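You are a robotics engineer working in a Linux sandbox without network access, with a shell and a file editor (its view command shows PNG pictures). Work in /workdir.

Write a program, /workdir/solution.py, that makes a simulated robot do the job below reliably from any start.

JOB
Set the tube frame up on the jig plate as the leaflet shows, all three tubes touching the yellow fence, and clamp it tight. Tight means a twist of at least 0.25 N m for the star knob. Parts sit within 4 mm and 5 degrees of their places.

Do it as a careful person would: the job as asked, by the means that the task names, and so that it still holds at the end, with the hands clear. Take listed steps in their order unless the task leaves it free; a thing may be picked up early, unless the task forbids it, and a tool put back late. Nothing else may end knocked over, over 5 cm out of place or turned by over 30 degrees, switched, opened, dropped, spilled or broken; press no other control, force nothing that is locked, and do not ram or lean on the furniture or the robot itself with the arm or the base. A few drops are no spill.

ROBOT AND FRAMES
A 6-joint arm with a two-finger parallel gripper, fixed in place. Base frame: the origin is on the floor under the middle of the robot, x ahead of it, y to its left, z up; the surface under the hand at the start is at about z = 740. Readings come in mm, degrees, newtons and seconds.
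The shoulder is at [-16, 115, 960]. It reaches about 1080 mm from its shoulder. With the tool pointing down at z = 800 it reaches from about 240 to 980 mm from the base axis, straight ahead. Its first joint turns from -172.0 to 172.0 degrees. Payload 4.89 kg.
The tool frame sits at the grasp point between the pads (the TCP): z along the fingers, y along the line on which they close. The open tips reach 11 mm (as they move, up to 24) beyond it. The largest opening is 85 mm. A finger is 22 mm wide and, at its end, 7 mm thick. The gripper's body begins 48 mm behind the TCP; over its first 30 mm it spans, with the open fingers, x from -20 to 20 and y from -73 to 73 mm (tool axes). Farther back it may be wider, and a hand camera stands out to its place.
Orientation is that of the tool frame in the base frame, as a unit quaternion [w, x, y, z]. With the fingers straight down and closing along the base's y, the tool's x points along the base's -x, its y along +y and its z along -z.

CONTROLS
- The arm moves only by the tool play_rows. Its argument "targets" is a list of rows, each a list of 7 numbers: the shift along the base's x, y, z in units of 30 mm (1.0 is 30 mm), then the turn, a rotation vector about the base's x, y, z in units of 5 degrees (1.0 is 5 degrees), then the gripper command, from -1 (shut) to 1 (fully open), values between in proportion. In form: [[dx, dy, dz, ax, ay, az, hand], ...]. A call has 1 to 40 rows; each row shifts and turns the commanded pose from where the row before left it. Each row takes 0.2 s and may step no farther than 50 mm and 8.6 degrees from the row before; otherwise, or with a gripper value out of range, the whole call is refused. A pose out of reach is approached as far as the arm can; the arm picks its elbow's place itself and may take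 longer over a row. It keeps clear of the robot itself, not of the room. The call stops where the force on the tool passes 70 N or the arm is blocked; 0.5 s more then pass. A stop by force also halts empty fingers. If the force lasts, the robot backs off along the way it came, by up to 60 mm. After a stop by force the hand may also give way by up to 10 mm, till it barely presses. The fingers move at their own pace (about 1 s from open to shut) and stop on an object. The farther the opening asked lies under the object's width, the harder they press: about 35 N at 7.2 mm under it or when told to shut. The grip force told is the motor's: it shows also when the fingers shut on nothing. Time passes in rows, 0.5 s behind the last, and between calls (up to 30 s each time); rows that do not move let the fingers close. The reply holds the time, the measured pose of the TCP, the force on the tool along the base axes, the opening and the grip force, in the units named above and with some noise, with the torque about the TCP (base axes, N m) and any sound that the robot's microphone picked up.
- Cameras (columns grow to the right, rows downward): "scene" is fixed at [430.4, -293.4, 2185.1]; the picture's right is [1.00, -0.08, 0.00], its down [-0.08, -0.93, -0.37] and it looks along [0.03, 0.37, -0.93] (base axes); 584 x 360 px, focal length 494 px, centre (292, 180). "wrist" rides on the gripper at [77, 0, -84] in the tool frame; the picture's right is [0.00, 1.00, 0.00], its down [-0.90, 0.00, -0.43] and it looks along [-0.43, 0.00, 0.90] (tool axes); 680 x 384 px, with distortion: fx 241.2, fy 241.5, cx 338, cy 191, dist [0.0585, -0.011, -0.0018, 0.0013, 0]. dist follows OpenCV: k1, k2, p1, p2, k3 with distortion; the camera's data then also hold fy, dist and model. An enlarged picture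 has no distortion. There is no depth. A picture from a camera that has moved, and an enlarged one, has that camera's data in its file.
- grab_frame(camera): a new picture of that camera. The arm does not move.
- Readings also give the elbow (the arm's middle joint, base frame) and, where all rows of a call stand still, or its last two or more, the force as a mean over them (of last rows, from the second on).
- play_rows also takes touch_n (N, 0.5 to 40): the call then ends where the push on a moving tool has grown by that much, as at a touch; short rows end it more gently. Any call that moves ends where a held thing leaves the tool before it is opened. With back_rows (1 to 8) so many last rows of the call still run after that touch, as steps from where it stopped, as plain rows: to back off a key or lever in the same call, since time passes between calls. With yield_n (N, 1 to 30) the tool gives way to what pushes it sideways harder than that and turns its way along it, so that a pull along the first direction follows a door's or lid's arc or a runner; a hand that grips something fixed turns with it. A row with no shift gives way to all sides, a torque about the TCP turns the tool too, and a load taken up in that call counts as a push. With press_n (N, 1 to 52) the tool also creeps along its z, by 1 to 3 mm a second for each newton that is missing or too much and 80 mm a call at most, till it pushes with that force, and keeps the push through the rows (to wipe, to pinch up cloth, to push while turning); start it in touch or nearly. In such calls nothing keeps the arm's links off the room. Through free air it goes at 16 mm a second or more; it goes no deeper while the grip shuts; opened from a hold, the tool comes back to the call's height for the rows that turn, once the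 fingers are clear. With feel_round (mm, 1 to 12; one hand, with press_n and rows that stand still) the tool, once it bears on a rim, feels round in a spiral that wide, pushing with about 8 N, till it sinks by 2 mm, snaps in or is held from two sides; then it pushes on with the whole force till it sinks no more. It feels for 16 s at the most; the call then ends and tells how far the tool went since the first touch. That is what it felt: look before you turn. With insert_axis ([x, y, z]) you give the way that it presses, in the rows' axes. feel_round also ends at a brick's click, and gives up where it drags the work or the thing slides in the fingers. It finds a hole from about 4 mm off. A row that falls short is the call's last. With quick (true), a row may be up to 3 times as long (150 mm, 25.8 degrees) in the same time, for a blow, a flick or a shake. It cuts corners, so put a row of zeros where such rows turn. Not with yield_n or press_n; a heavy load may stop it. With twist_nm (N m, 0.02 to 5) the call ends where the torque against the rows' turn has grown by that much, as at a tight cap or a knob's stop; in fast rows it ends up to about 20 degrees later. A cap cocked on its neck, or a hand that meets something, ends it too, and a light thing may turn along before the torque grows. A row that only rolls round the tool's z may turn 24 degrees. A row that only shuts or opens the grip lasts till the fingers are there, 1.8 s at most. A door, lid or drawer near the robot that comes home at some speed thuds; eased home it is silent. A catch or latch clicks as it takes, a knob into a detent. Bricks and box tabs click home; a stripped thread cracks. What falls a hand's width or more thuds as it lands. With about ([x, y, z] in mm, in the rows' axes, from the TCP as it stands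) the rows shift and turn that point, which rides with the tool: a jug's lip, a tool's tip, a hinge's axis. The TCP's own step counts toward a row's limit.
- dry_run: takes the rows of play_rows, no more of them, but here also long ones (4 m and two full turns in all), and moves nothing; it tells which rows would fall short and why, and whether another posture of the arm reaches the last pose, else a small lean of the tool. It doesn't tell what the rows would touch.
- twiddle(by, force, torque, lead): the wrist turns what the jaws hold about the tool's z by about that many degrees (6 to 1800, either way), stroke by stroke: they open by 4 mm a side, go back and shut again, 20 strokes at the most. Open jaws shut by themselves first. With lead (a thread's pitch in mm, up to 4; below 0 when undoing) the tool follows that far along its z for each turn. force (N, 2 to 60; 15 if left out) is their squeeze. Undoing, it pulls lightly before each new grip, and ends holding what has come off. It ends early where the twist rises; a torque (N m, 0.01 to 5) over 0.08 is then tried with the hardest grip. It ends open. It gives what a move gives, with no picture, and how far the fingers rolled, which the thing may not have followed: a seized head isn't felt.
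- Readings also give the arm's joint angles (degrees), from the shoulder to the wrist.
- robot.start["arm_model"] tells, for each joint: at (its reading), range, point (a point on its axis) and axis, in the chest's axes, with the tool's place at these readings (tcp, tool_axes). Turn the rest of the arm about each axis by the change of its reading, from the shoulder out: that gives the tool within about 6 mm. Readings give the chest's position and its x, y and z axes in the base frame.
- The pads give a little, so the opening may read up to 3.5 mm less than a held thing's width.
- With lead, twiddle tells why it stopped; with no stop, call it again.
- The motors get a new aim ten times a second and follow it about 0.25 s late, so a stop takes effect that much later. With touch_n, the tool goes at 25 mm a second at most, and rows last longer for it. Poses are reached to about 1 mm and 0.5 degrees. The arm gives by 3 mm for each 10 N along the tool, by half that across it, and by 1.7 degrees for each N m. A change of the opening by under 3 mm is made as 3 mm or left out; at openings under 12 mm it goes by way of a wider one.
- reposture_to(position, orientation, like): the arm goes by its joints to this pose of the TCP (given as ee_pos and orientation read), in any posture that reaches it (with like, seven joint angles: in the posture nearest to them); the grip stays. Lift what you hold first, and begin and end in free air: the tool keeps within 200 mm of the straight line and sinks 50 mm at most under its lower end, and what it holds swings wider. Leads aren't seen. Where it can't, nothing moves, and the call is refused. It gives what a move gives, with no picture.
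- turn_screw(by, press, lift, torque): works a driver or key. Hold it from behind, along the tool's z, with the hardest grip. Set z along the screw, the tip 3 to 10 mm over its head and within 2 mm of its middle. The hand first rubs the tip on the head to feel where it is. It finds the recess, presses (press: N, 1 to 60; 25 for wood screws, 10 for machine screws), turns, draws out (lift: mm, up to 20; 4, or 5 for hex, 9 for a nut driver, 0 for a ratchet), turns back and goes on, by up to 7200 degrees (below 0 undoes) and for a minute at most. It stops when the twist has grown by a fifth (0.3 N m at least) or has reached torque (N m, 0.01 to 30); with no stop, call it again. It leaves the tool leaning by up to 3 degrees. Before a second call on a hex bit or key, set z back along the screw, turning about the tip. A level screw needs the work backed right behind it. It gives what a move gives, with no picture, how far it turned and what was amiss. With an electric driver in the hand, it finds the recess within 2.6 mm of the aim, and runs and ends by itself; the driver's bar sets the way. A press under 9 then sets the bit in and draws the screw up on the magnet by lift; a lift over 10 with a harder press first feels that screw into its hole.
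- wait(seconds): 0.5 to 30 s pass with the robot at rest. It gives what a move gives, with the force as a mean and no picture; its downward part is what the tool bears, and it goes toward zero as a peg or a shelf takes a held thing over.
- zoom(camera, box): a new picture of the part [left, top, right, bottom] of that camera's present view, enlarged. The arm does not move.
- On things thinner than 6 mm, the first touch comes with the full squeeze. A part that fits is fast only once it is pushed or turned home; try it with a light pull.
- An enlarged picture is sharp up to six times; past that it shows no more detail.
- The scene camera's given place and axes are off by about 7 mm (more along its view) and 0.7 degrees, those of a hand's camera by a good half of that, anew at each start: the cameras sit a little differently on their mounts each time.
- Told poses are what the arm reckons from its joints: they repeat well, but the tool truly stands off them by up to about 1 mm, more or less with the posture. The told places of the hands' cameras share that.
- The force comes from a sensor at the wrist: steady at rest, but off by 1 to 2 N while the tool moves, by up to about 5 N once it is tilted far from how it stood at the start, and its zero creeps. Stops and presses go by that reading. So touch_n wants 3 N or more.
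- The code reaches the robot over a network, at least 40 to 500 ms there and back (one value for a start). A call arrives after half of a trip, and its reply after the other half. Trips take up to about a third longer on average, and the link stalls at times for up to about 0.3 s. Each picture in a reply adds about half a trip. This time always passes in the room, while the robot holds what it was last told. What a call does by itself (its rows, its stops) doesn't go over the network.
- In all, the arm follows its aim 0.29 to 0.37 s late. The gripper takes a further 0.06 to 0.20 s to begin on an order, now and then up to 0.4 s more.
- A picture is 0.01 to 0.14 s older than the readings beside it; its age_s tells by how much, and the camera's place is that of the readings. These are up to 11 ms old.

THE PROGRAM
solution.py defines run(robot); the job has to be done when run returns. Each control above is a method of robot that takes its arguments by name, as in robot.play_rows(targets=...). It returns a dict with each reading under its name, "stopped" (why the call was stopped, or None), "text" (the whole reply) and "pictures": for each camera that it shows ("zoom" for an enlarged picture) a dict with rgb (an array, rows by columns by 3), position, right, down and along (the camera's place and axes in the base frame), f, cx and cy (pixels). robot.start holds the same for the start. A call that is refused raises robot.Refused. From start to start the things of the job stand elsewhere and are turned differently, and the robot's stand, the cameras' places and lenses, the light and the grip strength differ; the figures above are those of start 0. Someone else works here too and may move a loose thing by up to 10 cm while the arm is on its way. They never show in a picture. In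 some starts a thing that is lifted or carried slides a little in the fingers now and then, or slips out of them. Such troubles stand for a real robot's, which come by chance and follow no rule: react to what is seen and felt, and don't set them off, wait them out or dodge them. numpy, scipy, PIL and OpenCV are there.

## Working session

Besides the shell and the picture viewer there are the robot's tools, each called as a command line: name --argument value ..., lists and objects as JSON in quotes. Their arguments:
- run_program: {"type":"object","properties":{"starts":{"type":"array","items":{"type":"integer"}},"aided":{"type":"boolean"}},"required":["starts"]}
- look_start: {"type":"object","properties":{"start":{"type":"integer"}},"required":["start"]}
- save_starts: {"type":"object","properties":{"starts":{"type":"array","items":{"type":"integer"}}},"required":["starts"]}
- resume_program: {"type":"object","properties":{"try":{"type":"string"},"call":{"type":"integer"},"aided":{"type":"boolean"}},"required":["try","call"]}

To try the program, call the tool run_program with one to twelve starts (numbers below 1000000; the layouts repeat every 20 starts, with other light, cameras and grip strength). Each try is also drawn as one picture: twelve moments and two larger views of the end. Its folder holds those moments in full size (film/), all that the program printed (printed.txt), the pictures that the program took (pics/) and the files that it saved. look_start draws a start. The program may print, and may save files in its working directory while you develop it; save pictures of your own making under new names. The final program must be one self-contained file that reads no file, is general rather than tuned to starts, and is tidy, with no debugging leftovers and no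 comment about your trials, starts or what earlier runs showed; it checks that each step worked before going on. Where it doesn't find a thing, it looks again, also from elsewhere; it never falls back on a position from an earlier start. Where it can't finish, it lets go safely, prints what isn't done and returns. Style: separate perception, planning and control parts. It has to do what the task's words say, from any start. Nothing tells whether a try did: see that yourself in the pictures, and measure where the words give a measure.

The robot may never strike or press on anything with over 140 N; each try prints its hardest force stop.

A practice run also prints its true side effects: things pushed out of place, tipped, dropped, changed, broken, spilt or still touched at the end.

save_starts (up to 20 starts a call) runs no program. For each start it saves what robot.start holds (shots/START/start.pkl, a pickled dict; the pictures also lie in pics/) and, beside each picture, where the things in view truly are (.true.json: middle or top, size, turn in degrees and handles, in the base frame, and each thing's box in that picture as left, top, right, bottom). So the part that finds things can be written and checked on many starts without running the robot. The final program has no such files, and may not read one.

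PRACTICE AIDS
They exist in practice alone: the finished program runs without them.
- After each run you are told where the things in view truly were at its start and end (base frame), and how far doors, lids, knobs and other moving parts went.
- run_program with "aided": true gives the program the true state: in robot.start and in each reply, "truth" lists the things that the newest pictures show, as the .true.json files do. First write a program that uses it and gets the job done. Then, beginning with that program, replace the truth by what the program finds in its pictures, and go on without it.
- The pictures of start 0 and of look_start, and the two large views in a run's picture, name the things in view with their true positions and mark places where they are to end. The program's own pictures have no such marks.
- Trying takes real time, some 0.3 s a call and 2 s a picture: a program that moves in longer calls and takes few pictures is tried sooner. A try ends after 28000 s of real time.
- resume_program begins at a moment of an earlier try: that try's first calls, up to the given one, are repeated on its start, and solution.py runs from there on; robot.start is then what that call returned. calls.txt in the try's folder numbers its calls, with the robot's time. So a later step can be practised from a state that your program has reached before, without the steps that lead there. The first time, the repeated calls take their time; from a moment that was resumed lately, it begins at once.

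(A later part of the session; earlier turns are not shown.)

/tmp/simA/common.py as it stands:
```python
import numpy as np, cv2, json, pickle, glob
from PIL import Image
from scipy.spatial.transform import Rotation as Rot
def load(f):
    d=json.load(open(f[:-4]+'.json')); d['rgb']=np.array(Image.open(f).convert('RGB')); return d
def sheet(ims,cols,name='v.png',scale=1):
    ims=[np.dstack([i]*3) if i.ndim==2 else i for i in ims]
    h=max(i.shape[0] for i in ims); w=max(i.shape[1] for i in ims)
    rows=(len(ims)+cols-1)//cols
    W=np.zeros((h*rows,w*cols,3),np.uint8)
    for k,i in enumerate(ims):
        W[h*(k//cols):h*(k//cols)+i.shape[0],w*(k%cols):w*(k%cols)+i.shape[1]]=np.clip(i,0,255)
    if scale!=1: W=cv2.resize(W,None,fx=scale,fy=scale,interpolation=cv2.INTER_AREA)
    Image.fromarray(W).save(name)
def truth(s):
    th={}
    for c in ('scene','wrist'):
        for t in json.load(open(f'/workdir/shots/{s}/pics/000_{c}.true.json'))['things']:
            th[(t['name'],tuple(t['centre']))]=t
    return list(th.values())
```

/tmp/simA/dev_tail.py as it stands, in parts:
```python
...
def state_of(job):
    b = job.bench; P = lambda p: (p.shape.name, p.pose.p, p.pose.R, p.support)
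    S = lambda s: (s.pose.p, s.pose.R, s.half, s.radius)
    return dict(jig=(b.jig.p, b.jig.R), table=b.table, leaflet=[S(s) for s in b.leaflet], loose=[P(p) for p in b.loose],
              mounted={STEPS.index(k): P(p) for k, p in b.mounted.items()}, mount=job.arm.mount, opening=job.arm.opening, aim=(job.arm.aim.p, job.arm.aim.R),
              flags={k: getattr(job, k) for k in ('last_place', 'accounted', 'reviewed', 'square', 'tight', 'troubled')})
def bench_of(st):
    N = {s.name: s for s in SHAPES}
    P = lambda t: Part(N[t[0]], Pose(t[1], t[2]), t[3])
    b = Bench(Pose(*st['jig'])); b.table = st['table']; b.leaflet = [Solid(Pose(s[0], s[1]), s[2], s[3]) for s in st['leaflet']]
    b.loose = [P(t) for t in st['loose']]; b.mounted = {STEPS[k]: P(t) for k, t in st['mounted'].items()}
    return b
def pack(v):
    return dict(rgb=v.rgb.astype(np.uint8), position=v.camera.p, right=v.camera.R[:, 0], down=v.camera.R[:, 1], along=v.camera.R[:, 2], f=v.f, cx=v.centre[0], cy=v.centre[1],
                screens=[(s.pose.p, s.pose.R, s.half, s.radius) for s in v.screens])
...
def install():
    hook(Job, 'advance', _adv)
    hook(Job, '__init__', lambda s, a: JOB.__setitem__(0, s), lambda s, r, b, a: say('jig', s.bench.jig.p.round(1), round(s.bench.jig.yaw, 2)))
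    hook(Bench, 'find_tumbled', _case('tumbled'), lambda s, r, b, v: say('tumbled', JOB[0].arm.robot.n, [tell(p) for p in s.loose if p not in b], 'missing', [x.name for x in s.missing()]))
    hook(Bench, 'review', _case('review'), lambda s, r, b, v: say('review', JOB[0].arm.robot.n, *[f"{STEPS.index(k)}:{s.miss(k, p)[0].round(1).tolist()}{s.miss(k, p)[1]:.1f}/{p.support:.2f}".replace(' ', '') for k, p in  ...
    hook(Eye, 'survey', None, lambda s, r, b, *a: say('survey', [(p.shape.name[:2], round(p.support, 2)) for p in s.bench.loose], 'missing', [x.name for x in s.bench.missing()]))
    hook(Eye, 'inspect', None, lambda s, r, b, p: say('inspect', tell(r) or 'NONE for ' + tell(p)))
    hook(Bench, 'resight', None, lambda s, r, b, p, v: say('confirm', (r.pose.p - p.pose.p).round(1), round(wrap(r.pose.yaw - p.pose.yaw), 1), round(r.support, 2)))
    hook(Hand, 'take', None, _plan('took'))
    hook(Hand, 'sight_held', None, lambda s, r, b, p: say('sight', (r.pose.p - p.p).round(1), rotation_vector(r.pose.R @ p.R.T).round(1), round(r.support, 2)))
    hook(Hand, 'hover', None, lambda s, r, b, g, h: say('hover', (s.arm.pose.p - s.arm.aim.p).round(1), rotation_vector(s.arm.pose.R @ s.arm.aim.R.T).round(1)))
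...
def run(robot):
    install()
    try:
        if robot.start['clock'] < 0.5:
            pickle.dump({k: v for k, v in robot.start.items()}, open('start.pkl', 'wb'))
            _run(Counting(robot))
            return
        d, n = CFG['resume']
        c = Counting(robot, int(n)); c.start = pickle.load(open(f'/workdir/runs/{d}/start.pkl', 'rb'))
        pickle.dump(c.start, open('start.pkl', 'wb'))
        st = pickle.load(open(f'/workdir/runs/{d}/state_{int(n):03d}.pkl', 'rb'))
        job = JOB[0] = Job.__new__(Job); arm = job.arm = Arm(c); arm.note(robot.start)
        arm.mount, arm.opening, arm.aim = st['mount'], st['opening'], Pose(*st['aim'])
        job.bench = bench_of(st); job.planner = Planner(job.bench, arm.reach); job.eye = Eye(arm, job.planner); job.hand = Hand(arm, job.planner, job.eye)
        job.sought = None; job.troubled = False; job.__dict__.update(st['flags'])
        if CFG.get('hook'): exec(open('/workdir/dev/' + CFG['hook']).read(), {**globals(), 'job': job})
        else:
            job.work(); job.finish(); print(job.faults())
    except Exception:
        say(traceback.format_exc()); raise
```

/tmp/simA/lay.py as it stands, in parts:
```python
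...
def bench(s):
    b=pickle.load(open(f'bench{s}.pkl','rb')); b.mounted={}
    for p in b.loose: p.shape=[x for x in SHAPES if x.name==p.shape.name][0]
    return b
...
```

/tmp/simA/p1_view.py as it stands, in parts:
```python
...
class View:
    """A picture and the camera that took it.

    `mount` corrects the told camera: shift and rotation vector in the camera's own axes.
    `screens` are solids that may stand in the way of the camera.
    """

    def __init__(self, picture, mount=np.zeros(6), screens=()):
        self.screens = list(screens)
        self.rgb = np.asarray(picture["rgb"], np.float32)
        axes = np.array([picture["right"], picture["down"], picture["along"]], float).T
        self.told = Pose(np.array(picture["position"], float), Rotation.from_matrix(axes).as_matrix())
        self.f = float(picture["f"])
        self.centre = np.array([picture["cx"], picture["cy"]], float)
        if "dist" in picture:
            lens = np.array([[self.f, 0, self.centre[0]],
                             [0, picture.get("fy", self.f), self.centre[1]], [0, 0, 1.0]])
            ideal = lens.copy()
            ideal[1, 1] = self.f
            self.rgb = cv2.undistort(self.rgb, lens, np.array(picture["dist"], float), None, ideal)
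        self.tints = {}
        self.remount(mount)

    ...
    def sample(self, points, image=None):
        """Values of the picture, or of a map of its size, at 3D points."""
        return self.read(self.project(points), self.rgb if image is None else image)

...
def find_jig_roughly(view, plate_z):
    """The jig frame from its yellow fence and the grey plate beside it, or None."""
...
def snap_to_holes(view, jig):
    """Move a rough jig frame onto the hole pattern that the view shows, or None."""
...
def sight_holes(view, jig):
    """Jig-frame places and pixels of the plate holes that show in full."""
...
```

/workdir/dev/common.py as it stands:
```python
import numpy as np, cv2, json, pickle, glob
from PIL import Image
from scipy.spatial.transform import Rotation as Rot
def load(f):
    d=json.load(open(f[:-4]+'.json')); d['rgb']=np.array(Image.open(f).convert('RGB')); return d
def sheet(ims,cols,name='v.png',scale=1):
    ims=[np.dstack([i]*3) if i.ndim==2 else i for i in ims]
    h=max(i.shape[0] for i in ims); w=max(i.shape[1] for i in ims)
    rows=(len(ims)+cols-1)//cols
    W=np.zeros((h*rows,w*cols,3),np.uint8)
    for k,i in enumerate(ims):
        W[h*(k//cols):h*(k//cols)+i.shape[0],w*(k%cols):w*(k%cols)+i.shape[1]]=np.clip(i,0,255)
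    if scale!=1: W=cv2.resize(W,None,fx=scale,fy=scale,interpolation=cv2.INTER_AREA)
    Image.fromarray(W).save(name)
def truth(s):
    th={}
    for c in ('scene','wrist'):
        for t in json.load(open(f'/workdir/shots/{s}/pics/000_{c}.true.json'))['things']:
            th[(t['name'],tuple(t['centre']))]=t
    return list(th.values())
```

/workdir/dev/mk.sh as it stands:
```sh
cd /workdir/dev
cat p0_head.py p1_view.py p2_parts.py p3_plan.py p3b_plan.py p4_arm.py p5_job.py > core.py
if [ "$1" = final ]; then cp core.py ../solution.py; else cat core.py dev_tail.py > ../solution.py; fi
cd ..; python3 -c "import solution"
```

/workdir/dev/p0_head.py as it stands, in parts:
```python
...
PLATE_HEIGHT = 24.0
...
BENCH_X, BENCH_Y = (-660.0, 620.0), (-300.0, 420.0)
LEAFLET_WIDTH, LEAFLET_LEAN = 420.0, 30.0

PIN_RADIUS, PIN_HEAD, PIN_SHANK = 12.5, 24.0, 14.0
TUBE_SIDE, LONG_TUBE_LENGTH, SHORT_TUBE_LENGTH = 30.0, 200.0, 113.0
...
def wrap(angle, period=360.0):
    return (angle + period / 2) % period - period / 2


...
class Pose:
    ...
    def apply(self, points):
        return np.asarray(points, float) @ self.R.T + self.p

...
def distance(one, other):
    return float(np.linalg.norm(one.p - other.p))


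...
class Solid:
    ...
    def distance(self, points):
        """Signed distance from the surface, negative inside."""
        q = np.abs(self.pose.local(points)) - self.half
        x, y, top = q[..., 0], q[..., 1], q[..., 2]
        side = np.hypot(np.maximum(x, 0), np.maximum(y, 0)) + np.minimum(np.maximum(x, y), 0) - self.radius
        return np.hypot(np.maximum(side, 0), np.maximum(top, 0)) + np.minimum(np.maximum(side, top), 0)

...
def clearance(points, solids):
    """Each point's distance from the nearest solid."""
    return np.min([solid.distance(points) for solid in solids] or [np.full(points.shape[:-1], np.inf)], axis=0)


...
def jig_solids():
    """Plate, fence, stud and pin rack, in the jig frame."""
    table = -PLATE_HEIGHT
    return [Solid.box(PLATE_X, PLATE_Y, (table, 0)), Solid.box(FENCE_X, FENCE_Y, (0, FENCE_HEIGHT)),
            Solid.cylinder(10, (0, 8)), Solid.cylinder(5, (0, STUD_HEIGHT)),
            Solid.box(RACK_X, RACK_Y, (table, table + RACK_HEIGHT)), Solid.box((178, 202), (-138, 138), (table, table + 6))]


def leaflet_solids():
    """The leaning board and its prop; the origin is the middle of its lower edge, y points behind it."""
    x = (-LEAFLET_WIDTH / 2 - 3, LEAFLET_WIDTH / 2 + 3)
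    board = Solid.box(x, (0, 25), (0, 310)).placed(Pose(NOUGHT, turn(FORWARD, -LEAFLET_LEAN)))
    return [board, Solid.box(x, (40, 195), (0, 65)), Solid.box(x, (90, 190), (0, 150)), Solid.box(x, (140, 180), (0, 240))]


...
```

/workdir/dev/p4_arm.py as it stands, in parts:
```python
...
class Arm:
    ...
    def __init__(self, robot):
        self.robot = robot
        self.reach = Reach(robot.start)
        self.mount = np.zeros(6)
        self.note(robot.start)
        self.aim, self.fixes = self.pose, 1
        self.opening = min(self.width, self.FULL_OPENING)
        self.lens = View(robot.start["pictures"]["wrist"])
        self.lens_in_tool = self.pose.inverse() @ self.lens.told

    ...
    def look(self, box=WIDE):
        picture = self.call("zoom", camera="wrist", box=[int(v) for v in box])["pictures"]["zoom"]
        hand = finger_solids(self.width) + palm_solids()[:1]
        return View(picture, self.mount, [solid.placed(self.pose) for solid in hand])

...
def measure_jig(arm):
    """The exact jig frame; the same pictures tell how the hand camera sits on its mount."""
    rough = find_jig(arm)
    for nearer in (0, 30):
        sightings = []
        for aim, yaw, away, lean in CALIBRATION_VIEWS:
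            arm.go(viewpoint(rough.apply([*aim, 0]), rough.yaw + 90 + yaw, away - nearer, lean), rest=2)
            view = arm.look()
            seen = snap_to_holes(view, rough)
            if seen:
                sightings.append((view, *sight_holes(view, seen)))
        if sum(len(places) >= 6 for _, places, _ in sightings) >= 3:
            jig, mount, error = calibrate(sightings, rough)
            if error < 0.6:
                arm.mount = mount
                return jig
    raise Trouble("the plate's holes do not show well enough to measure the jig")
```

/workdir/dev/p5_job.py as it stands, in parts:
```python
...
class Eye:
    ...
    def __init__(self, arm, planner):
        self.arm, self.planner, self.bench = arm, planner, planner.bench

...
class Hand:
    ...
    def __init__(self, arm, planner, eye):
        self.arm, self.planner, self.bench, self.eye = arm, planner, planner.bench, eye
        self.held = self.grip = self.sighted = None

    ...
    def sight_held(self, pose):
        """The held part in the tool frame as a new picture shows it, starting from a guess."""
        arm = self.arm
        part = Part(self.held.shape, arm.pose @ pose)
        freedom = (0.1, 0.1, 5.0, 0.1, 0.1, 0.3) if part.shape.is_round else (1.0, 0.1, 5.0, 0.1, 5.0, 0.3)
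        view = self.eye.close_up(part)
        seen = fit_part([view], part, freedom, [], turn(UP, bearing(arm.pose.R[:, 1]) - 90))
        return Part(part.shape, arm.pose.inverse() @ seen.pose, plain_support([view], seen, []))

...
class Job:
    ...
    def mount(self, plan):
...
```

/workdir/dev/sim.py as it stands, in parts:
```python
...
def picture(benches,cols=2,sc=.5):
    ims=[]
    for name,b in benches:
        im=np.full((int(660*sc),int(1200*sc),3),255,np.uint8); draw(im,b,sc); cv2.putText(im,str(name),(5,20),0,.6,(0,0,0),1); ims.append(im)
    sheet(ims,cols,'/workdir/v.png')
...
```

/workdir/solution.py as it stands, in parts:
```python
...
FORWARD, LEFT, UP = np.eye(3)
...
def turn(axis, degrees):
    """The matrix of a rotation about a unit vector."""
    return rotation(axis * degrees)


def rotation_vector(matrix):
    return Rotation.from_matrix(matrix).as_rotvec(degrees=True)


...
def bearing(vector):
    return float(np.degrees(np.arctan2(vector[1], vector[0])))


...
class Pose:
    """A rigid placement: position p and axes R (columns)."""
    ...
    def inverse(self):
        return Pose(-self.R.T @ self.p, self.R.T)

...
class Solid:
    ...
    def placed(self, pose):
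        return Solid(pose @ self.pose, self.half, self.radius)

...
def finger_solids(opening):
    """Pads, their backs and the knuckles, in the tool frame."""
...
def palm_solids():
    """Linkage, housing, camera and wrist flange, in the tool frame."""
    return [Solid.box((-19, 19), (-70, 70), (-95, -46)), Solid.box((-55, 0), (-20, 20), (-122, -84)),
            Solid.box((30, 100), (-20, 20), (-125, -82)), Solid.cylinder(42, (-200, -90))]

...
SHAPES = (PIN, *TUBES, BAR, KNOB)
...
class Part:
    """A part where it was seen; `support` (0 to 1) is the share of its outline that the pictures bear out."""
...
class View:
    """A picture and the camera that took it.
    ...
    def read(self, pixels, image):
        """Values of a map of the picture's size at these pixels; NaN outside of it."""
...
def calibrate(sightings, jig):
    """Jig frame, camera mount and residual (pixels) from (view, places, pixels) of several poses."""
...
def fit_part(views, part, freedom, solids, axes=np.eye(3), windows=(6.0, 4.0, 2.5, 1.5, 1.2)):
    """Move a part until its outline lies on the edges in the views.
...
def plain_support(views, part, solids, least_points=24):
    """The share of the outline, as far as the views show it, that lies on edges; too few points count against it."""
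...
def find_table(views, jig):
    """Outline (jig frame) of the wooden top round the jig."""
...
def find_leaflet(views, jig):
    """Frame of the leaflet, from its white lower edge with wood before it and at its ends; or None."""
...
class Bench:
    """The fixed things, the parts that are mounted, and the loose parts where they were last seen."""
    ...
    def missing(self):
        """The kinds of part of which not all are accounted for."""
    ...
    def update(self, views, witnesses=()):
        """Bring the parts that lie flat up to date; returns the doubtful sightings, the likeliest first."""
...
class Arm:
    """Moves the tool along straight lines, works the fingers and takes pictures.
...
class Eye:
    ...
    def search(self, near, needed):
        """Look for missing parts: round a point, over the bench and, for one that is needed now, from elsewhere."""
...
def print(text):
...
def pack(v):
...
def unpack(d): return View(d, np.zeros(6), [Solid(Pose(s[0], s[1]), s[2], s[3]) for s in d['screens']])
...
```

```bash
cd /workdir/dev; export OMP_NUM_THREADS=1 OPENBLAS_NUM_THREADS=1; cat > t19.py <<'E'
import sys, pickle, time, glob, json, re, os; sys.path.insert(0,'/workdir')
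import solution as S
from solution import *
from common import load
print_=S._print
N={s.name:s for s in SHAPES}
def cases(d):
    fs=sorted(glob.glob(d+'/pics/*zoom.png')); ts=[float(l.split()[1]) for l in open(d+'/calls.txt') if 'zoom' in l]
    st=pickle.load(open(sorted(glob.glob(d+'/state_*.pkl'))[0],'rb')); start=pickle.load(open(d+'/start.pkl','rb'))
    class R: pass
    R.start=start; arm=Arm(R)
    L=open(d+'/log.txt').read().split('\n'); name=None; cur=None; out=[]
    for l in L:
        m=re.match(r'\[(\d+)\] (\w+) (.*)',l)
        if not m: continue
        t,k,rest=int(m[1]),m[2],m[3]
        if k=='inspect' and not rest.startswith('NONE'): name=rest.split(' [')[0]; flat='tilt 0.0' in rest; cur=dict(name=name,t=[],d=d,flat=flat); out.append(cur)
        if k=='sight' and cur: cur['t'].append(t)
        if k=='took':
            cur['width']=float(rest.split()[1]); cur['p']=np.array(re.search(r'held \[(.*?)\]',rest)[1].split(),float); cur['lean']=int(re.search(r'lean (\d+)',rest)[1])
    for c in out:
        if c.get('lean')==0 and c['flat']:
            c['views']=[]
            for t in c['t']:
                # the last picture before this clock reading
                i=max(i for i,x in enumerate(ts) if x<=t+1.0)
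                v=View(load(fs[i]),st['mount']); tool=v.told@arm.lens_in_tool.inverse()
                v.screens=[s.placed(tool) for s in finger_solids(c['width'])+palm_solids()[:1]]
                c['views'].append((S.pack(v),(tool.p,tool.R)))
            yield c
if __name__=='__main__':
    C=[c for d in sorted(glob.glob('/workdir/runs/02[1-3]_start*')) for c in cases(d) if c['name']!='star knob' or 1]
    pickle.dump(C,open('/tmp/held.pkl','wb')); print_(len(C))
E
python3 t19.py; cat > t20.py <<'E'
import sys, pickle; sys.path.insert(0,'/workdir')
import solution as S
from solution import *
print_=S._print
N={s.name:s for s in SHAPES}
C=pickle.load(open('/tmp/held.pkl','rb'))
def sight(c,k,freedom):
    v=S.unpack(c['views'][k][0]); tool=Pose(*c['views'][k][1])
    held=Pose(c['p'],np.diag([-1.,1,-1])); part=Part(N[c['name']],tool@held)
    seen=fit_part([v],part,freedom,[],turn(UP,bearing(tool.R[:,1])-90))
    p=tool.inverse()@seen.pose
    return [*(p.p-held.p),*rotation_vector(p.R@held.R.T),plain_support([v],seen,[])]
for name in ('long tube','short tube','clamp bar','stop pin'):
  for freedom in ([(0.1,0.1,5,0.1,0.1,0.3),(0.5,0.5,5,0.1,0.1,0.3)] if name=='stop pin' else [(1,.1,5,.1,5,.3),(1,1,5,.1,5,1.),(1,1,3,.1,3,1.)]):
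    cs=[c for c in C if c['name']==name and len(c['views'])>1]
    A=np.array([[sight(c,k,freedom) for k in (0,1)] for c in cs])
    f=lambda a:np.round(a,1).tolist()
    print_(name,freedom,len(cs))
    for tag,a in (('ref',A[:,0]),('air',A[:,1]),('dif',A[:,1]-A[:,0])):
        print_('   ',tag,'x,y,z,pitch,yaw mean',f(a[:,[0,1,2,4,5]].mean(0)),'sd',f(a[:,[0,1,2,4,5]].std(0)),'max',f(abs(a[:,[0,1,2,4,5]]).max(0)),'sup',np.percentile(a[:,6],[0,10,50]).round(2))
E
python3 t20.py
```

```text
321
long tube (1, 0.1, 5, 0.1, 5, 0.3) 71
    ref x,y,z,pitch,yaw mean [-0.0, 0.0, 0.9, 0.2, -0.0] sd [0.1, 0.1, 1.0, 0.8, 0.2] max [0.5, 0.2, 4.2, 3.1, 0.5] sup [0.63 0.75 0.94]
    air x,y,z,pitch,yaw mean [-0.0, -0.0, 1.0, 0.2, -0.0] sd [0.1, 0.1, 1.1, 0.7, 0.2] max [0.4, 0.2, 4.2, 3.1, 0.5] sup [0.61 0.76 0.93]
    dif x,y,z,pitch,yaw mean [0.0, -0.0, 0.0, 0.0, 0.0] sd [0.0, 0.0, 0.6, 0.2, 0.0] max [0.1, 0.1, 3.0, 0.8, 0.2] sup [-0.07 -0.04 -0.01]
long tube (1, 1, 5, 0.1, 5, 1.0) 71
    ref x,y,z,pitch,yaw mean [0.0, 0.0, 0.7, 0.0, -0.0] sd [0.1, 0.4, 0.3, 0.2, 0.1] max [0.6, 1.2, 1.3, 0.5, 0.2] sup [0.96 0.97 0.97]
    air x,y,z,pitch,yaw mean [0.0, -0.1, 0.7, 0.0, 0.0] sd [0.1, 0.4, 0.6, 0.2, 0.1] max [0.6, 1.2, 3.9, 0.4, 0.3] sup [0.93 0.95 0.97]
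    dif x,y,z,pitch,yaw mean [0.0, -0.1, -0.0, -0.0, 0.0] sd [0.0, 0.0, 0.6, 0.1, 0.0] max [0.1, 0.1, 3.3, 0.6, 0.1] sup [-0.05 -0.02 -0.01]
long tube (1, 1, 3, 0.1, 3, 1.0) 71
    ref x,y,z,pitch,yaw mean [0.0, 0.0, 0.7, 0.0, -0.0] sd [0.1, 0.4, 0.2, 0.2, 0.1] max [0.6, 1.2, 1.3, 0.5, 0.2] sup [0.96 0.97 0.97]
    air x,y,z,pitch,yaw mean [0.0, -0.1, 0.7, 0.0, 0.0] sd [0.1, 0.4, 0.6, 0.2, 0.1] max [0.6, 1.2, 3.8, 0.4, 0.3] sup [0.93 0.95 0.97]
    dif x,y,z,pitch,yaw mean [0.0, -0.1, -0.0, -0.0, 0.0] sd [0.0, 0.0, 0.6, 0.1, 0.0] max [0.1, 0.1, 3.3, 0.6, 0.1] sup [-0.05 -0.02 -0.01]
short tube (1, 0.1, 5, 0.1, 5, 0.3) 34
    ref x,y,z,pitch,yaw mean [-0.5, 0.0, 0.8, -0.3, -0.0] sd [0.5, 0.2, 0.6, 0.4, 0.1] max [1.6, 0.3, 3.4, 2.0, 0.3] sup [0.64 0.83 0.95]
    air x,y,z,pitch,yaw mean [-0.0, 0.0, 0.8, -0.5, -0.0] sd [0.5, 0.1, 0.9, 0.7, 0.1] max [1.9, 0.3, 4.5, 3.3, 0.3] sup [0.46 0.75 0.87]
    dif x,y,z,pitch,yaw mean [0.4, -0.0, 0.0, -0.2, 0.0] sd [0.5, 0.0, 0.7, 0.5, 0.1] max [2.6, 0.1, 3.4, 2.1, 0.3] sup [-0.29 -0.12 -0.08]
short tube (1, 1, 5, 0.1, 5, 1.0) 34
    ref x,y,z,pitch,yaw mean [-0.4, 0.0, 0.7, -0.2, -0.0] sd [0.4, 0.4, 0.3, 0.2, 0.1] max [1.6, 1.1, 1.2, 0.6, 0.2] sup [0.85 0.94 0.97]
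    air x,y,z,pitch,yaw mean [-0.0, 0.1, 0.7, -0.4, -0.0] sd [0.5, 0.4, 0.8, 0.4, 0.1] max [2.0, 1.0, 4.2, 2.2, 0.2] sup [0.78 0.86 0.89]
    dif x,y,z,pitch,yaw mean [0.4, 0.0, 0.0, -0.2, 0.0] sd [0.5, 0.0, 0.8, 0.3, 0.0] max [2.7, 0.1, 3.4, 1.7, 0.1] sup [-0.18 -0.11 -0.08]
short tube (1, 1, 3, 0.1, 3, 1.0) 34
    ref x,y,z,pitch,yaw mean [-0.4, 0.0, 0.7, -0.2, -0.0] sd [0.4, 0.4, 0.3, 0.2, 0.1] max [1.6, 1.1, 1.2, 0.6, 0.2] sup [0.85 0.94 0.97]
    air x,y,z,pitch,yaw mean [0.0, 0.1, 0.7, -0.4, -0.0] sd [0.5, 0.4, 0.8, 0.4, 0.1] max [2.0, 1.0, 4.1, 2.1, 0.2] sup [0.79 0.86 0.89]
    dif x,y,z,pitch,yaw mean [0.4, 0.0, -0.0, -0.1, 0.0] sd [0.5, 0.0, 0.7, 0.3, 0.0] max [2.7, 0.1, 3.3, 1.6, 0.1] sup [-0.17 -0.11 -0.08]
clamp bar (1, 0.1, 5, 0.1, 5, 0.3) 36
    ref x,y,z,pitch,yaw mean [-0.1, 0.0, 0.3, 0.0, -0.0] sd [0.3, 0.2, 0.8, 0.6, 0.1] max [0.9, 0.4, 4.3, 2.8, 0.4] sup [0.55 0.86 0.96]
    air x,y,z,pitch,yaw mean [-0.0, 0.0, 0.9, 0.1, 0.0] sd [0.4, 0.2, 1.1, 0.6, 0.1] max [1.0, 0.3, 4.1, 2.4, 0.3] sup [0.54 0.76 0.96]
    dif x,y,z,pitch,yaw mean [0.1, 0.0, 0.6, 0.1, 0.0] sd [0.1, 0.0, 1.1, 0.3, 0.1] max [0.2, 0.1, 4.0, 0.6, 0.7] sup [-0.16 -0.03 -0.  ]
clamp bar (1, 1, 5, 0.1, 5, 1.0) 36
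    ref x,y,z,pitch,yaw mean [-0.1, 0.0, 0.1, 0.1, -0.0] sd [0.3, 0.5, 0.3, 0.2, 0.1] max [0.9, 1.1, 0.7, 0.5, 0.3] sup [0.95 0.96 0.98]
    air x,y,z,pitch,yaw mean [-0.0, 0.0, 0.8, 0.1, -0.0] sd [0.4, 0.4, 0.9, 0.5, 0.1] max [1.0, 1.2, 4.1, 2.3, 0.3] sup [0.7  0.97 0.98]
    dif x,y,z,pitch,yaw mean [0.1, -0.0, 0.7, 0.0, 0.0] sd [0.1, 0.1, 0.9, 0.5, 0.0] max [0.3, 0.3, 4.0, 2.3, 0.2] sup [-0.28 -0.02 -0.  ]
clamp bar (1, 1, 3, 0.1, 3, 1.0) 36
    ref x,y,z,pitch,yaw mean [-0.1, 0.0, 0.1, 0.1, -0.0] sd [0.3, 0.5, 0.3, 0.2, 0.1] max [0.9, 1.1, 0.7, 0.5, 0.3] sup [0.95 0.96 0.98]
    air x,y,z,pitch,yaw mean [-0.0, 0.0, 0.8, 0.1, -0.0] sd [0.4, 0.4, 0.9, 0.4, 0.1] max [1.0, 1.2, 4.0, 2.2, 0.3] sup [0.69 0.97 0.98]
    dif x,y,z,pitch,yaw mean [0.1, -0.0, 0.7, 0.0, 0.0] sd [0.1, 0.1, 0.9, 0.4, 0.0] max [0.3, 0.3, 3.9, 2.2, 0.2] sup [-0.28 -0.02 -0.  ]
stop pin (0.1, 0.1, 5, 0.1, 0.1, 0.3) 134
    ref x,y,z,pitch,yaw mean [-0.0, 0.0, 0.1, -0.0, -0.0] sd [0.0, 0.1, 0.4, 0.0, 0.0] max [0.0, 0.2, 1.0, 0.0, 0.0] sup [0.48 0.57 0.64]
    air x,y,z,pitch,yaw mean [-0.0, 0.0, 0.3, -0.0, -0.0] sd [0.0, 0.1, 0.8, 0.0, 0.0] max [0.0, 0.2, 5.1, 0.0, 0.0] sup [0.46 0.59 0.66]
    dif x,y,z,pitch,yaw mean [0.0, 0.0, 0.2, 0.0, -0.0] sd [0.0, 0.0, 0.7, 0.0, 0.0] max [0.0, 0.1, 4.4, 0.0, 0.0] sup [-0.12 -0.05  0.02]
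stop pin (0.5, 0.5, 5, 0.1, 0.1, 0.3) 134
    ref x,y,z,pitch,yaw mean [-0.0, 0.2, 0.1, -0.0, -0.0] sd [0.2, 0.5, 0.5, 0.0, 0.0] max [0.5, 1.2, 1.4, 0.0, 0.0] sup [0.51 0.6  0.68]
    air x,y,z,pitch,yaw mean [-0.0, 0.3, 0.3, -0.0, -0.0] sd [0.2, 0.4, 0.8, 0.0, 0.0] max [0.6, 1.2, 4.9, 0.0, 0.0] sup [0.55 0.63 0.7 ]
    dif x,y,z,pitch,yaw mean [-0.0, 0.0, 0.2, 0.0, -0.0] sd [0.2, 0.3, 0.7, 0.0, 0.0] max [0.5, 1.1, 4.6, 0.0, 0.0] sup [-0.14 -0.07  0.01]
```

```bash
cd /workdir/dev; export OMP_NUM_THREADS=1 OPENBLAS_NUM_THREADS=1; python3 - <<'E'
def sub(f, a, b):
    s=open(f).read(); assert s.count(a)==1, (f, a, s.count(a)); open(f,'w').write(s.replace(a,b))
sub('p5_job.py', "else (1.0, 0.1, 5.0, 0.1, 5.0, 0.3)", "else (1.0, 1.0, 4.0, 0.1, 3.0, 1.0)")
sub('p1_view.py', '''    `screens` are solids that may stand in the way of the camera.
''', '''    `screens` are solids that may stand in the way of the camera.  `gains` take out the colour cast.
''')
sub('p1_view.py', "def __init__(self, picture, mount=np.zeros(6), screens=()):", "def __init__(self, picture, mount=np.zeros(6), screens=(), gains=np.ones(3)):")
sub('p1_view.py', '''self.rgb = np.asarray(picture["rgb"], np.float32)''', '''self.rgb = (picture["rgb"] * gains).astype(np.float32)''')
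s=open('p1_view.py').read().rstrip('\n')+'''


def white_balance(views, jig):
    """Gains of the colour channels that give the wooden top beside the jig its usual colour."""
    points = np.array(list(product(range(-300, 301, 10), range(-190, 171, 10), [-PLATE_HEIGHT])), float)
    points = jig.apply(points[clearance(points, jig_solids()) > 25])
    colours = np.vstack([view.sample(points) for view in views]) + 1
    return WOOD_COLOUR / np.nanmedian(colours / colours[:, 1:2], axis=0)


'''
open('p1_view.py','w').write(s)
sub('p0_head.py', "LEAFLET_WIDTH, LEAFLET_LEAN = 420.0, 30.0\n", "LEAFLET_WIDTH, LEAFLET_LEAN = 420.0, 30.0\nWOOD_COLOUR = np.array([1.2, 1.0, 0.735])\n")
sub('p4_arm.py', "        self.mount = np.zeros(6)\n", "        self.mount, self.gains = np.zeros(6), np.ones(3)\n")
sub('p4_arm.py', "for solid in hand])", "for solid in hand], self.gains)")
sub('p4_arm.py', "                arm.mount = mount\n", "                arm.mount, arm.gains = mount, white_balance([view for view, _, _ in sightings], jig)\n")
sub('p4_arm.py', "the same pictures tell how the hand camera sits on its mount.", "the same pictures tell how the hand camera sits on its mount, and its colour cast.")
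sub('dev_tail.py', "rgb=v.rgb.astype(np.uint8)", "rgb=np.clip(v.rgb, 0, 255).astype(np.uint8)")
sub('dev_tail.py', "mount=job.arm.mount,", "mount=job.arm.mount, gains=job.arm.gains,")
sub('dev_tail.py', "        job.bench = bench_of(st);", "        arm.gains = st.get('gains', np.ones(3)); job.bench = bench_of(st);")
sub('dev_tail.py', "round(s.bench.jig.yaw, 2))", "round(s.bench.jig.yaw, 2), s.arm.gains.round(2))")
E
sh mk.sh; cat > t21.py <<'E'
import sys, pickle, time, glob, json; sys.path.insert(0,'/workdir')
import solution as S
from solution import *
from common import load
print_=S._print
def cast(p,g):
    p=dict(p); p['rgb']=np.clip(p['rgb']*np.array(g),0,255).astype(np.uint8); return p
def pictures(d):
    fs=sorted(glob.glob(d+'/pics/*zoom.png')); calls=[l.split() for l in open(d+'/calls.txt')]
    zooms=[int(c[0]) for c in calls if c[-1]=='zoom']
    sts=sorted(glob.glob(d+'/state_*.pkl')); n0=int(sts[0][-7:-4]); st=pickle.load(open(sts[0],'rb'))
    k=[i for i,z in enumerate(zooms) if z>n0][:6]
    return st,[load(f) for f in fs[:k[0]]],[load(fs[i]) for i in k]
mode=sys.argv[1]
for d in sorted(glob.glob('/workdir/runs/02[1-3]_start*'))[int(sys.argv[2])::int(sys.argv[3])]:
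    st,cal,sur=pictures(d); jig=Pose(*st['jig'])
    g0=white_balance([View(p,st['mount']) for p in cal[1:]],jig)
    out=[]
    if mode=='jig':
        start=pickle.load(open(d+'/start.pkl','rb'))
        for g in ((1,1,1),(1.2,1,.84),(.82,1,1.16),(1.12,1,1.12),(.88,1,.88),(.6,.6,.6),(1.3,1.3,1.3)):
            r=''
            for name,p in start['pictures'].items():
                j=find_jig_roughly(View(cast(p,np.array(g)*(g0 if name=='wrist' else 1))),764)
                r+='-' if j is None else 'y' if distance(j,jig)<60 and abs(wrap(j.yaw-jig.yaw))<12 else 'X'
            v=View(cast(cal[0],g*g0)); j=find_jig_roughly(v,764); r+='-' if j is None else 'y' if distance(j,jig)<30 else 'X'
            j=snap_to_holes(v,j or jig); r+='-' if j is None else 'y' if distance(j,jig)<15 else 'X'
            n=[len(sight_holes(View(cast(p,g*g0),st['mount']),jig)[0]) for p in cal[1:]]
            out.append(r+str(sum(x>=6 for x in n)))
    else:
        for g in ((1,1,1),) if mode=='plain' else ((1.2,1,.84),(.82,1,1.16),(.65,.65,.65),(1.25,1.25,1.25)):
            g=np.array(g)*(1 if mode=='plain' else g0)
            gains=white_balance([View(cast(p,g),st['mount']) for p in cal[1:]],jig)
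            views=[View(cast(p,g),st['mount'],(),gains) for p in sur]
            b=Bench(jig); b.table=find_table(views,jig); l=find_leaflet(views,jig)
            if l: b.leaflet=[s.placed(l) for s in leaflet_solids()]
            doubt=[p for p in b.update(views) if p.shape in b.missing()][:4]
            out.append(f"{int(b.table[:,0,0].min())} {'L' if l else '-'} {len(b.loose)} {np.mean([p.support for p in b.loose]):.2f} "+','.join(s.name[:3]+('?' if any(p.shape is s for p in doubt) else '!') for s in b.missing()))
    print_(d[-2:],g0.round(2)[::2],' | '.join(out),flush=True)
E
(python3 t21.py jig 0 2 > o1.txt 2>&1 &  python3 t21.py plain 0 1 > o2.txt 2>&1; wait); cat o1.txt; cat o2.txt
```

```text
40 [0.97 1.03] ----8 | ----8 | ----8 | ----8 | ----8 | X---8 | ----8
42 [1.01 0.97] y-yy7 | y-yy7 | y-yy7 | y-yy7 | y-yy7 | y-yy7 | y-yy7
44 [0.98 1.03] yyyy7 | -yyy7 | yyyy7 | yyyy7 | yyyy7 | yyyy7 | yyyy7
46 [0.98 1.01] yyyy7 | -yyy7 | y-yy7 | -yyy7 | yyyy7 | yyyy7 | yyyy7
48 [0.97 1.03] -yyy7 | -yyy7 | -yyy7 | -yyy7 | -yyy7 | -yyy7 | -yyy7
50 [0.97 1.05] yyyy7 | -yyy7 | yyyy7 | -yyy7 | yyyy7 | yXyy7 | yyyy7
52 [0.95 1.04] yyyy7 | --yy7 | yyyy7 | yyyy7 | yyyy7 | yyyy7 | yyyy7
54 [1.01 0.96] yyyy7 | yyyy7 | yyyy7 | yyyy7 | yyyy7 | yyyy7 | yyyy7
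56 [1.   1.02] yyyy7 | yyyy7 | yyyy7 | yyyy7 | yyyy7 | yyyy7 | yyyy7
58 [0.92 1.05] yyyy7 | --yy7 | yyyy7 | yyyy7 | yyyy7 | yyyy7 | yyyy7
60 [1.03 0.95] -yyy7 | -yyy7 | --yy7 | --yy7 | --yy7 | --yy7 | -y-y7
62 [1.07 0.92] yyyy7 | yyyy7 | yyyy7 | yyyy7 | yyyy7 | yyyy7 | yy-y7
64 [1.02 0.99] yyyy7 | yyyy7 | -yyy7 | yyyy7 | yyyy7 | yyyy7 | yyyy7
66 [1.12 0.92] yyyy7 | -yyy7 | --yy7 | y-yy7 | yyyy7 | yyyy7 | yyyy7
68 [0.96 1.05] yyyy7 | --yy7 | y-yy7 | yyyy7 | yyyy7 | yyyy7 | yyyy7
70 [1.   0.99] yyyy7 | yyyy7 | -yyy7 | yyyy7 | yyyy7 | yyyy7 | yyyy7
72 [0.92 1.05] -yyy7 | -yyy7 | -yyy7 | -yyy7 | -yyy7 | -yyy7 | -yyy7
74 [1.   1.05] yyyy7 | yyyy7 | y-yy7 | yyyy7 | yyyy7 | yyyy7 | yyyy7
40 [0.97 1.03] -546 L 9 0.94 
41 [1.03 1.  ] -546 L 7 0.89 sto?,cla?
42 [1.01 0.97] -546 L 9 0.92 
43 [0.97 1.01] -546 L 9 0.91 
44 [0.98 1.03] -544 L 9 0.95 
45 [1. 1.] -546 L 9 0.90 
46 [0.98 1.01] -546 L 9 0.93 
47 [1. 1.] -546 L 9 0.93 
48 [0.97 1.03] -544 L 9 0.92 
49 [0.97 1.05] -546 L 9 0.95 
50 [0.97 1.05] -544 L 9 0.89 
51 [0.99 1.03] -546 L 9 0.92 
52 [0.95 1.04] -546 L 9 0.91 
53 [1.06 0.95] -546 L 9 0.91 
54 [1.01 0.96] -544 L 9 0.91 
55 [0.99 0.99] -544 L 9 0.90 
56 [1.   1.02] -546 L 8 0.92 sho?
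57 [0.95 1.03] -546 L 9 0.92 
58 [0.92 1.05] -544 L 9 0.91 
59 [0.99 1.  ] -546 L 9 0.91 
60 [1.03 0.95] -546 L 9 0.95 
61 [1.01 0.98] -544 L 8 0.87 sto?
62 [1.07 0.92] -546 L 9 0.94 
63 [0.92 1.05] -546 L 9 0.89 
64 [1.02 0.99] -546 L 9 0.92 
65 [1.01 0.99] -544 L 9 0.89 
66 [1.12 0.92] -544 L 8 0.97 sho?
67 [0.99 1.02] -544 L 9 0.91 
68 [0.96 1.05] -544 L 9 0.92 
69 [1.01 1.01] -544 L 9 0.92 
70 [1.   0.99] -544 L 9 0.94 
71 [1.01 0.98] -546 L 9 0.95 
72 [0.92 1.05] -546 L 9 0.91 
73 [0.98 1.01] -544 L 9 0.91 
74 [1.   1.05] -544 L 9 0.93 
75 [0.95 1.08] -546 L 9 0.91 
```

```bash
cd /workdir/dev; export OMP_NUM_THREADS=1 OPENBLAS_NUM_THREADS=1; python3 - <<'E'
s=open('t21.py').read()
s=s.replace("    p=dict(p); p['rgb']=np.clip(p['rgb']*np.array(g),0,255).astype(np.uint8); return p","""    p=dict(p); im=p['rgb']*np.array(g)
    if BLUR[0]: im=cv2.GaussianBlur(im,(0,0),BLUR[0])
    if BLUR[1]: im=im+np.random.normal(0,BLUR[1],im.shape)
    p['rgb']=np.clip(im,0,255).astype(np.uint8); return p
BLUR=[0,0]""")
s=s.replace("    else:\n        for g in ((1,1,1),) if mode=='plain' else ((1.2,1,.84),(.82,1,1.16),(.65,.65,.65),(1.25,1.25,1.25)):\n","""    else:
        for g in ((1,1,1),) if mode=='plain' else ((1.2,1,.84),(.82,1,1.16),(.65,.65,.65),(1.25,1.25,1.25)) if mode=='cast' else ((.9,0),(1.4,0),(0,4),(0,7)):
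            if len(g)==2:
                BLUR[:]=g; g=1/g0
                vs=[View(cast(p,(1,1,1))) for p in cal[1:]]; sg=[(v,*sight_holes(v,j)) for v in vs for j in [snap_to_holes(v,jig)] if j]
                j,m,e=calibrate(sg,jig); out.append(f'[{sum(len(x[1])>=6 for x in sg)} e{e:.2f} d{distance(j,jig):.2f}]')
""")
open('t21.py','w').write(s)
E
(timeout 560 python3 t21.py cast 0 3 > o1.txt 2>&1 &  timeout 560 python3 t21.py blur 1 3 > o2.txt 2>&1; wait); cat o1.txt; sed 's/-54[0-9] //g; s/\] |/]/g' o2.txt; python3 - <<'E'
import sys,glob,pickle; sys.path.insert(0,'/workdir')
from solution import *
import builtins
A=[]
for f in sorted(glob.glob('/workdir/runs/02[1-3]*/start.pkl')):
    class R: start=pickle.load(open(f,'rb'))
    a=Arm(R); w=R.start['pictures']['wrist']; A.append([*a.lens_in_tool.p,w['f'],w['cx'],w['cy'],*w['rgb'].shape[:2],*a.pose.p,*a.reach.shoulder])
A=np.array(A); builtins.print(A.min(0).round(1),A.max(0).round(1),sep='\n')
E
```

```text
40 [0.97 1.03] -546 L 9 0.94  | -546 L 9 0.94  | -546 L 9 0.94  | -546 L 9 0.94 
43 [0.97 1.01] -546 L 9 0.91  | -546 L 9 0.91  | -544 L 9 0.91  | -546 L 9 0.91 
46 [0.98 1.01] -546 L 9 0.93  | -546 L 9 0.93  | -544 L 9 0.93  | -546 L 9 0.92 
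49 [0.97 1.05] -546 L 9 0.96  | -546 L 9 0.95  | -544 L 9 0.95  | -546 L 9 0.94 
52 [0.95 1.04] -546 L 9 0.90  | -546 L 9 0.90  | -546 L 9 0.91  | -546 L 9 0.87 
55 [0.99 0.99] -544 L 9 0.90  | -544 L 9 0.90  | -544 L 9 0.90  | -546 L 9 0.90 
58 [0.92 1.05] -544 L 9 0.91  | -544 L 9 0.91  | -544 L 9 0.91  | -544 L 9 0.91 
61 [1.01 0.98] -544 L 8 0.87 sto? | -544 L 8 0.87 sto? | -544 L 8 0.87 sto? | -544 L 8 0.87 sto?
64 [1.02 0.99] -546 L 9 0.92  | -546 L 9 0.92  | -546 L 9 0.92  | -548 L 9 0.90 
67 [0.99 1.02] -544 L 9 0.91  | -544 L 9 0.91  | -544 L 9 0.91  | -546 L 9 0.91 
70 [1.   0.99] -544 L 9 0.93  | -544 L 9 0.94  | -544 L 9 0.93  | -544 L 9 0.94 
Traceback (most recent call last):
  File "/workdir/dev/t21.py", line 38, in <module>
    vs=[View(cast(p,(1,1,1))) for p in cal[1:]]; sg=[(v,*sight_holes(v,j)) for v in vs for j in [snap_to_holes(v,jig)] if j]
             ~~~~^^^^^^^^^^^
  File "/workdir/dev/t21.py", line 8, in cast
    if BLUR[0]: im=cv2.GaussianBlur(im,(0,0),BLUR[0])
                   ~~~~~~~~~~~~~~~~^^^^^^^^^^^^^^^^^^
cv2.error: OpenCV(4.12.0) /io/opencv/modules/imgproc/src/filter.simd.hpp:2998: error: (-213:The function/feature is not implemented) Unsupported combination of source format (=20), and buffer format (=21) in function 'getLinearRowFilter'

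[  75.8   -0.5  -84.8  241.2  338.   191.   384.   680.    -6.3 -157.7
 1019.    59.8   -0.2  959.9]
[  77.4    0.5  -82.5  241.2  338.   191.   384.   680.   593.1  609.3
 1120.3   60.2    0.3  960.2]
```

```bash
cd /workdir/dev; export OMP_NUM_THREADS=1 OPENBLAS_NUM_THREADS=1; sed -i "s/im=p\['rgb'\]\*np.array(g)/im=p['rgb']*np.array(g,float)/" t21.py; (timeout 500 python3 t21.py blur 0 6 > o1.txt 2>&1 &  timeout 500 python3 t21.py blur 2 6 > o2.txt 2>&1; wait); sed 's/-54[0-9] //g; s/\] |/]/g' o1.txt o2.txt
```

```text
40 [0.97 1.03] [8 e0.08 d0.11] L 9 0.94  | [8 e0.09 d0.09] L 9 0.93  | [8 e0.08 d0.00] L 9 0.91  | [8 e0.08 d0.03] L 9 0.86 
46 [0.98 1.01] [7 e0.11 d0.04] L 8 0.94 sho? | [7 e0.12 d0.08] L 8 0.92 sho? | [7 e0.10 d0.02] L 8 0.92 sho? | [7 e0.10 d0.04] L 9 0.86 
52 [0.95 1.04] [7 e0.13 d0.05] L 9 0.91  | [7 e0.13 d0.09] L 9 0.89  | [7 e0.14 d0.03] L 9 0.87  | [7 e0.15 d0.06] L 9 0.84 
58 [0.92 1.05] [7 e0.10 d0.06] L 9 0.91  | [7 e0.10 d0.12] L 8 0.92 sta? | [7 e0.09 d0.00] L 8 0.91 sta? | [7 e0.10 d0.01] L 8 0.87 sta?
64 [1.02 0.99] [7 e0.22 d0.03] L 9 0.91  | [7 e0.23 d0.07] L 9 0.89  | [7 e0.23 d0.05] L 9 0.89  | [7 e0.23 d0.08] L 9 0.85 
70 [1.   0.99] [7 e0.10 d0.04] L 9 0.94  | [7 e0.09 d0.08] L 9 0.94  | [7 e0.11 d0.01] L 9 0.91  | [7 e0.10 d0.03] L 9 0.87 
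42 [1.01 0.97] [7 e0.18 d0.04] L 9 0.91  | [7 e0.18 d0.07] L 9 0.89  | [7 e0.17 d0.01] L 9 0.88  | [7 e0.18 d0.09] L 9 0.83 
48 [0.97 1.03] [7 e0.10 d0.06] L 9 0.91  | [7 e0.10 d0.09] L 9 0.91  | [7 e0.09 d0.01] L 9 0.90  | [7 e0.09 d0.01] L 9 0.88 
54 [1.01 0.96] [7 e0.11 d0.05] L 9 0.91  | [7 e0.12 d0.09] L 8 0.92 sta? | [7 e0.11 d0.02] L 8 0.91 sta? | [7 e0.12 d0.02] L 8 0.89 sta?
60 [1.03 0.95] [7 e0.13 d0.06] L 9 0.95  | [7 e0.13 d0.10] L 9 0.94  | [7 e0.12 d0.03] L 9 0.92  | [7 e0.11 d0.01] L 9 0.89 
66 [1.12 0.92] [7 e0.09 d0.05] L 8 0.97 sho? | [7 e0.09 d0.11] L 9 0.93  | [7 e0.10 d0.00] L 8 0.93 sho? | [7 e0.09 d0.02] L 8 0.90 sho?
72 [0.92 1.05] [7 e0.14 d0.06] L 9 0.91  | [7 e0.14 d0.11] L 9 0.90  | [7 e0.15 d0.02] L 9 0.87  | [7 e0.15 d0.01] L 9 0.83 
```

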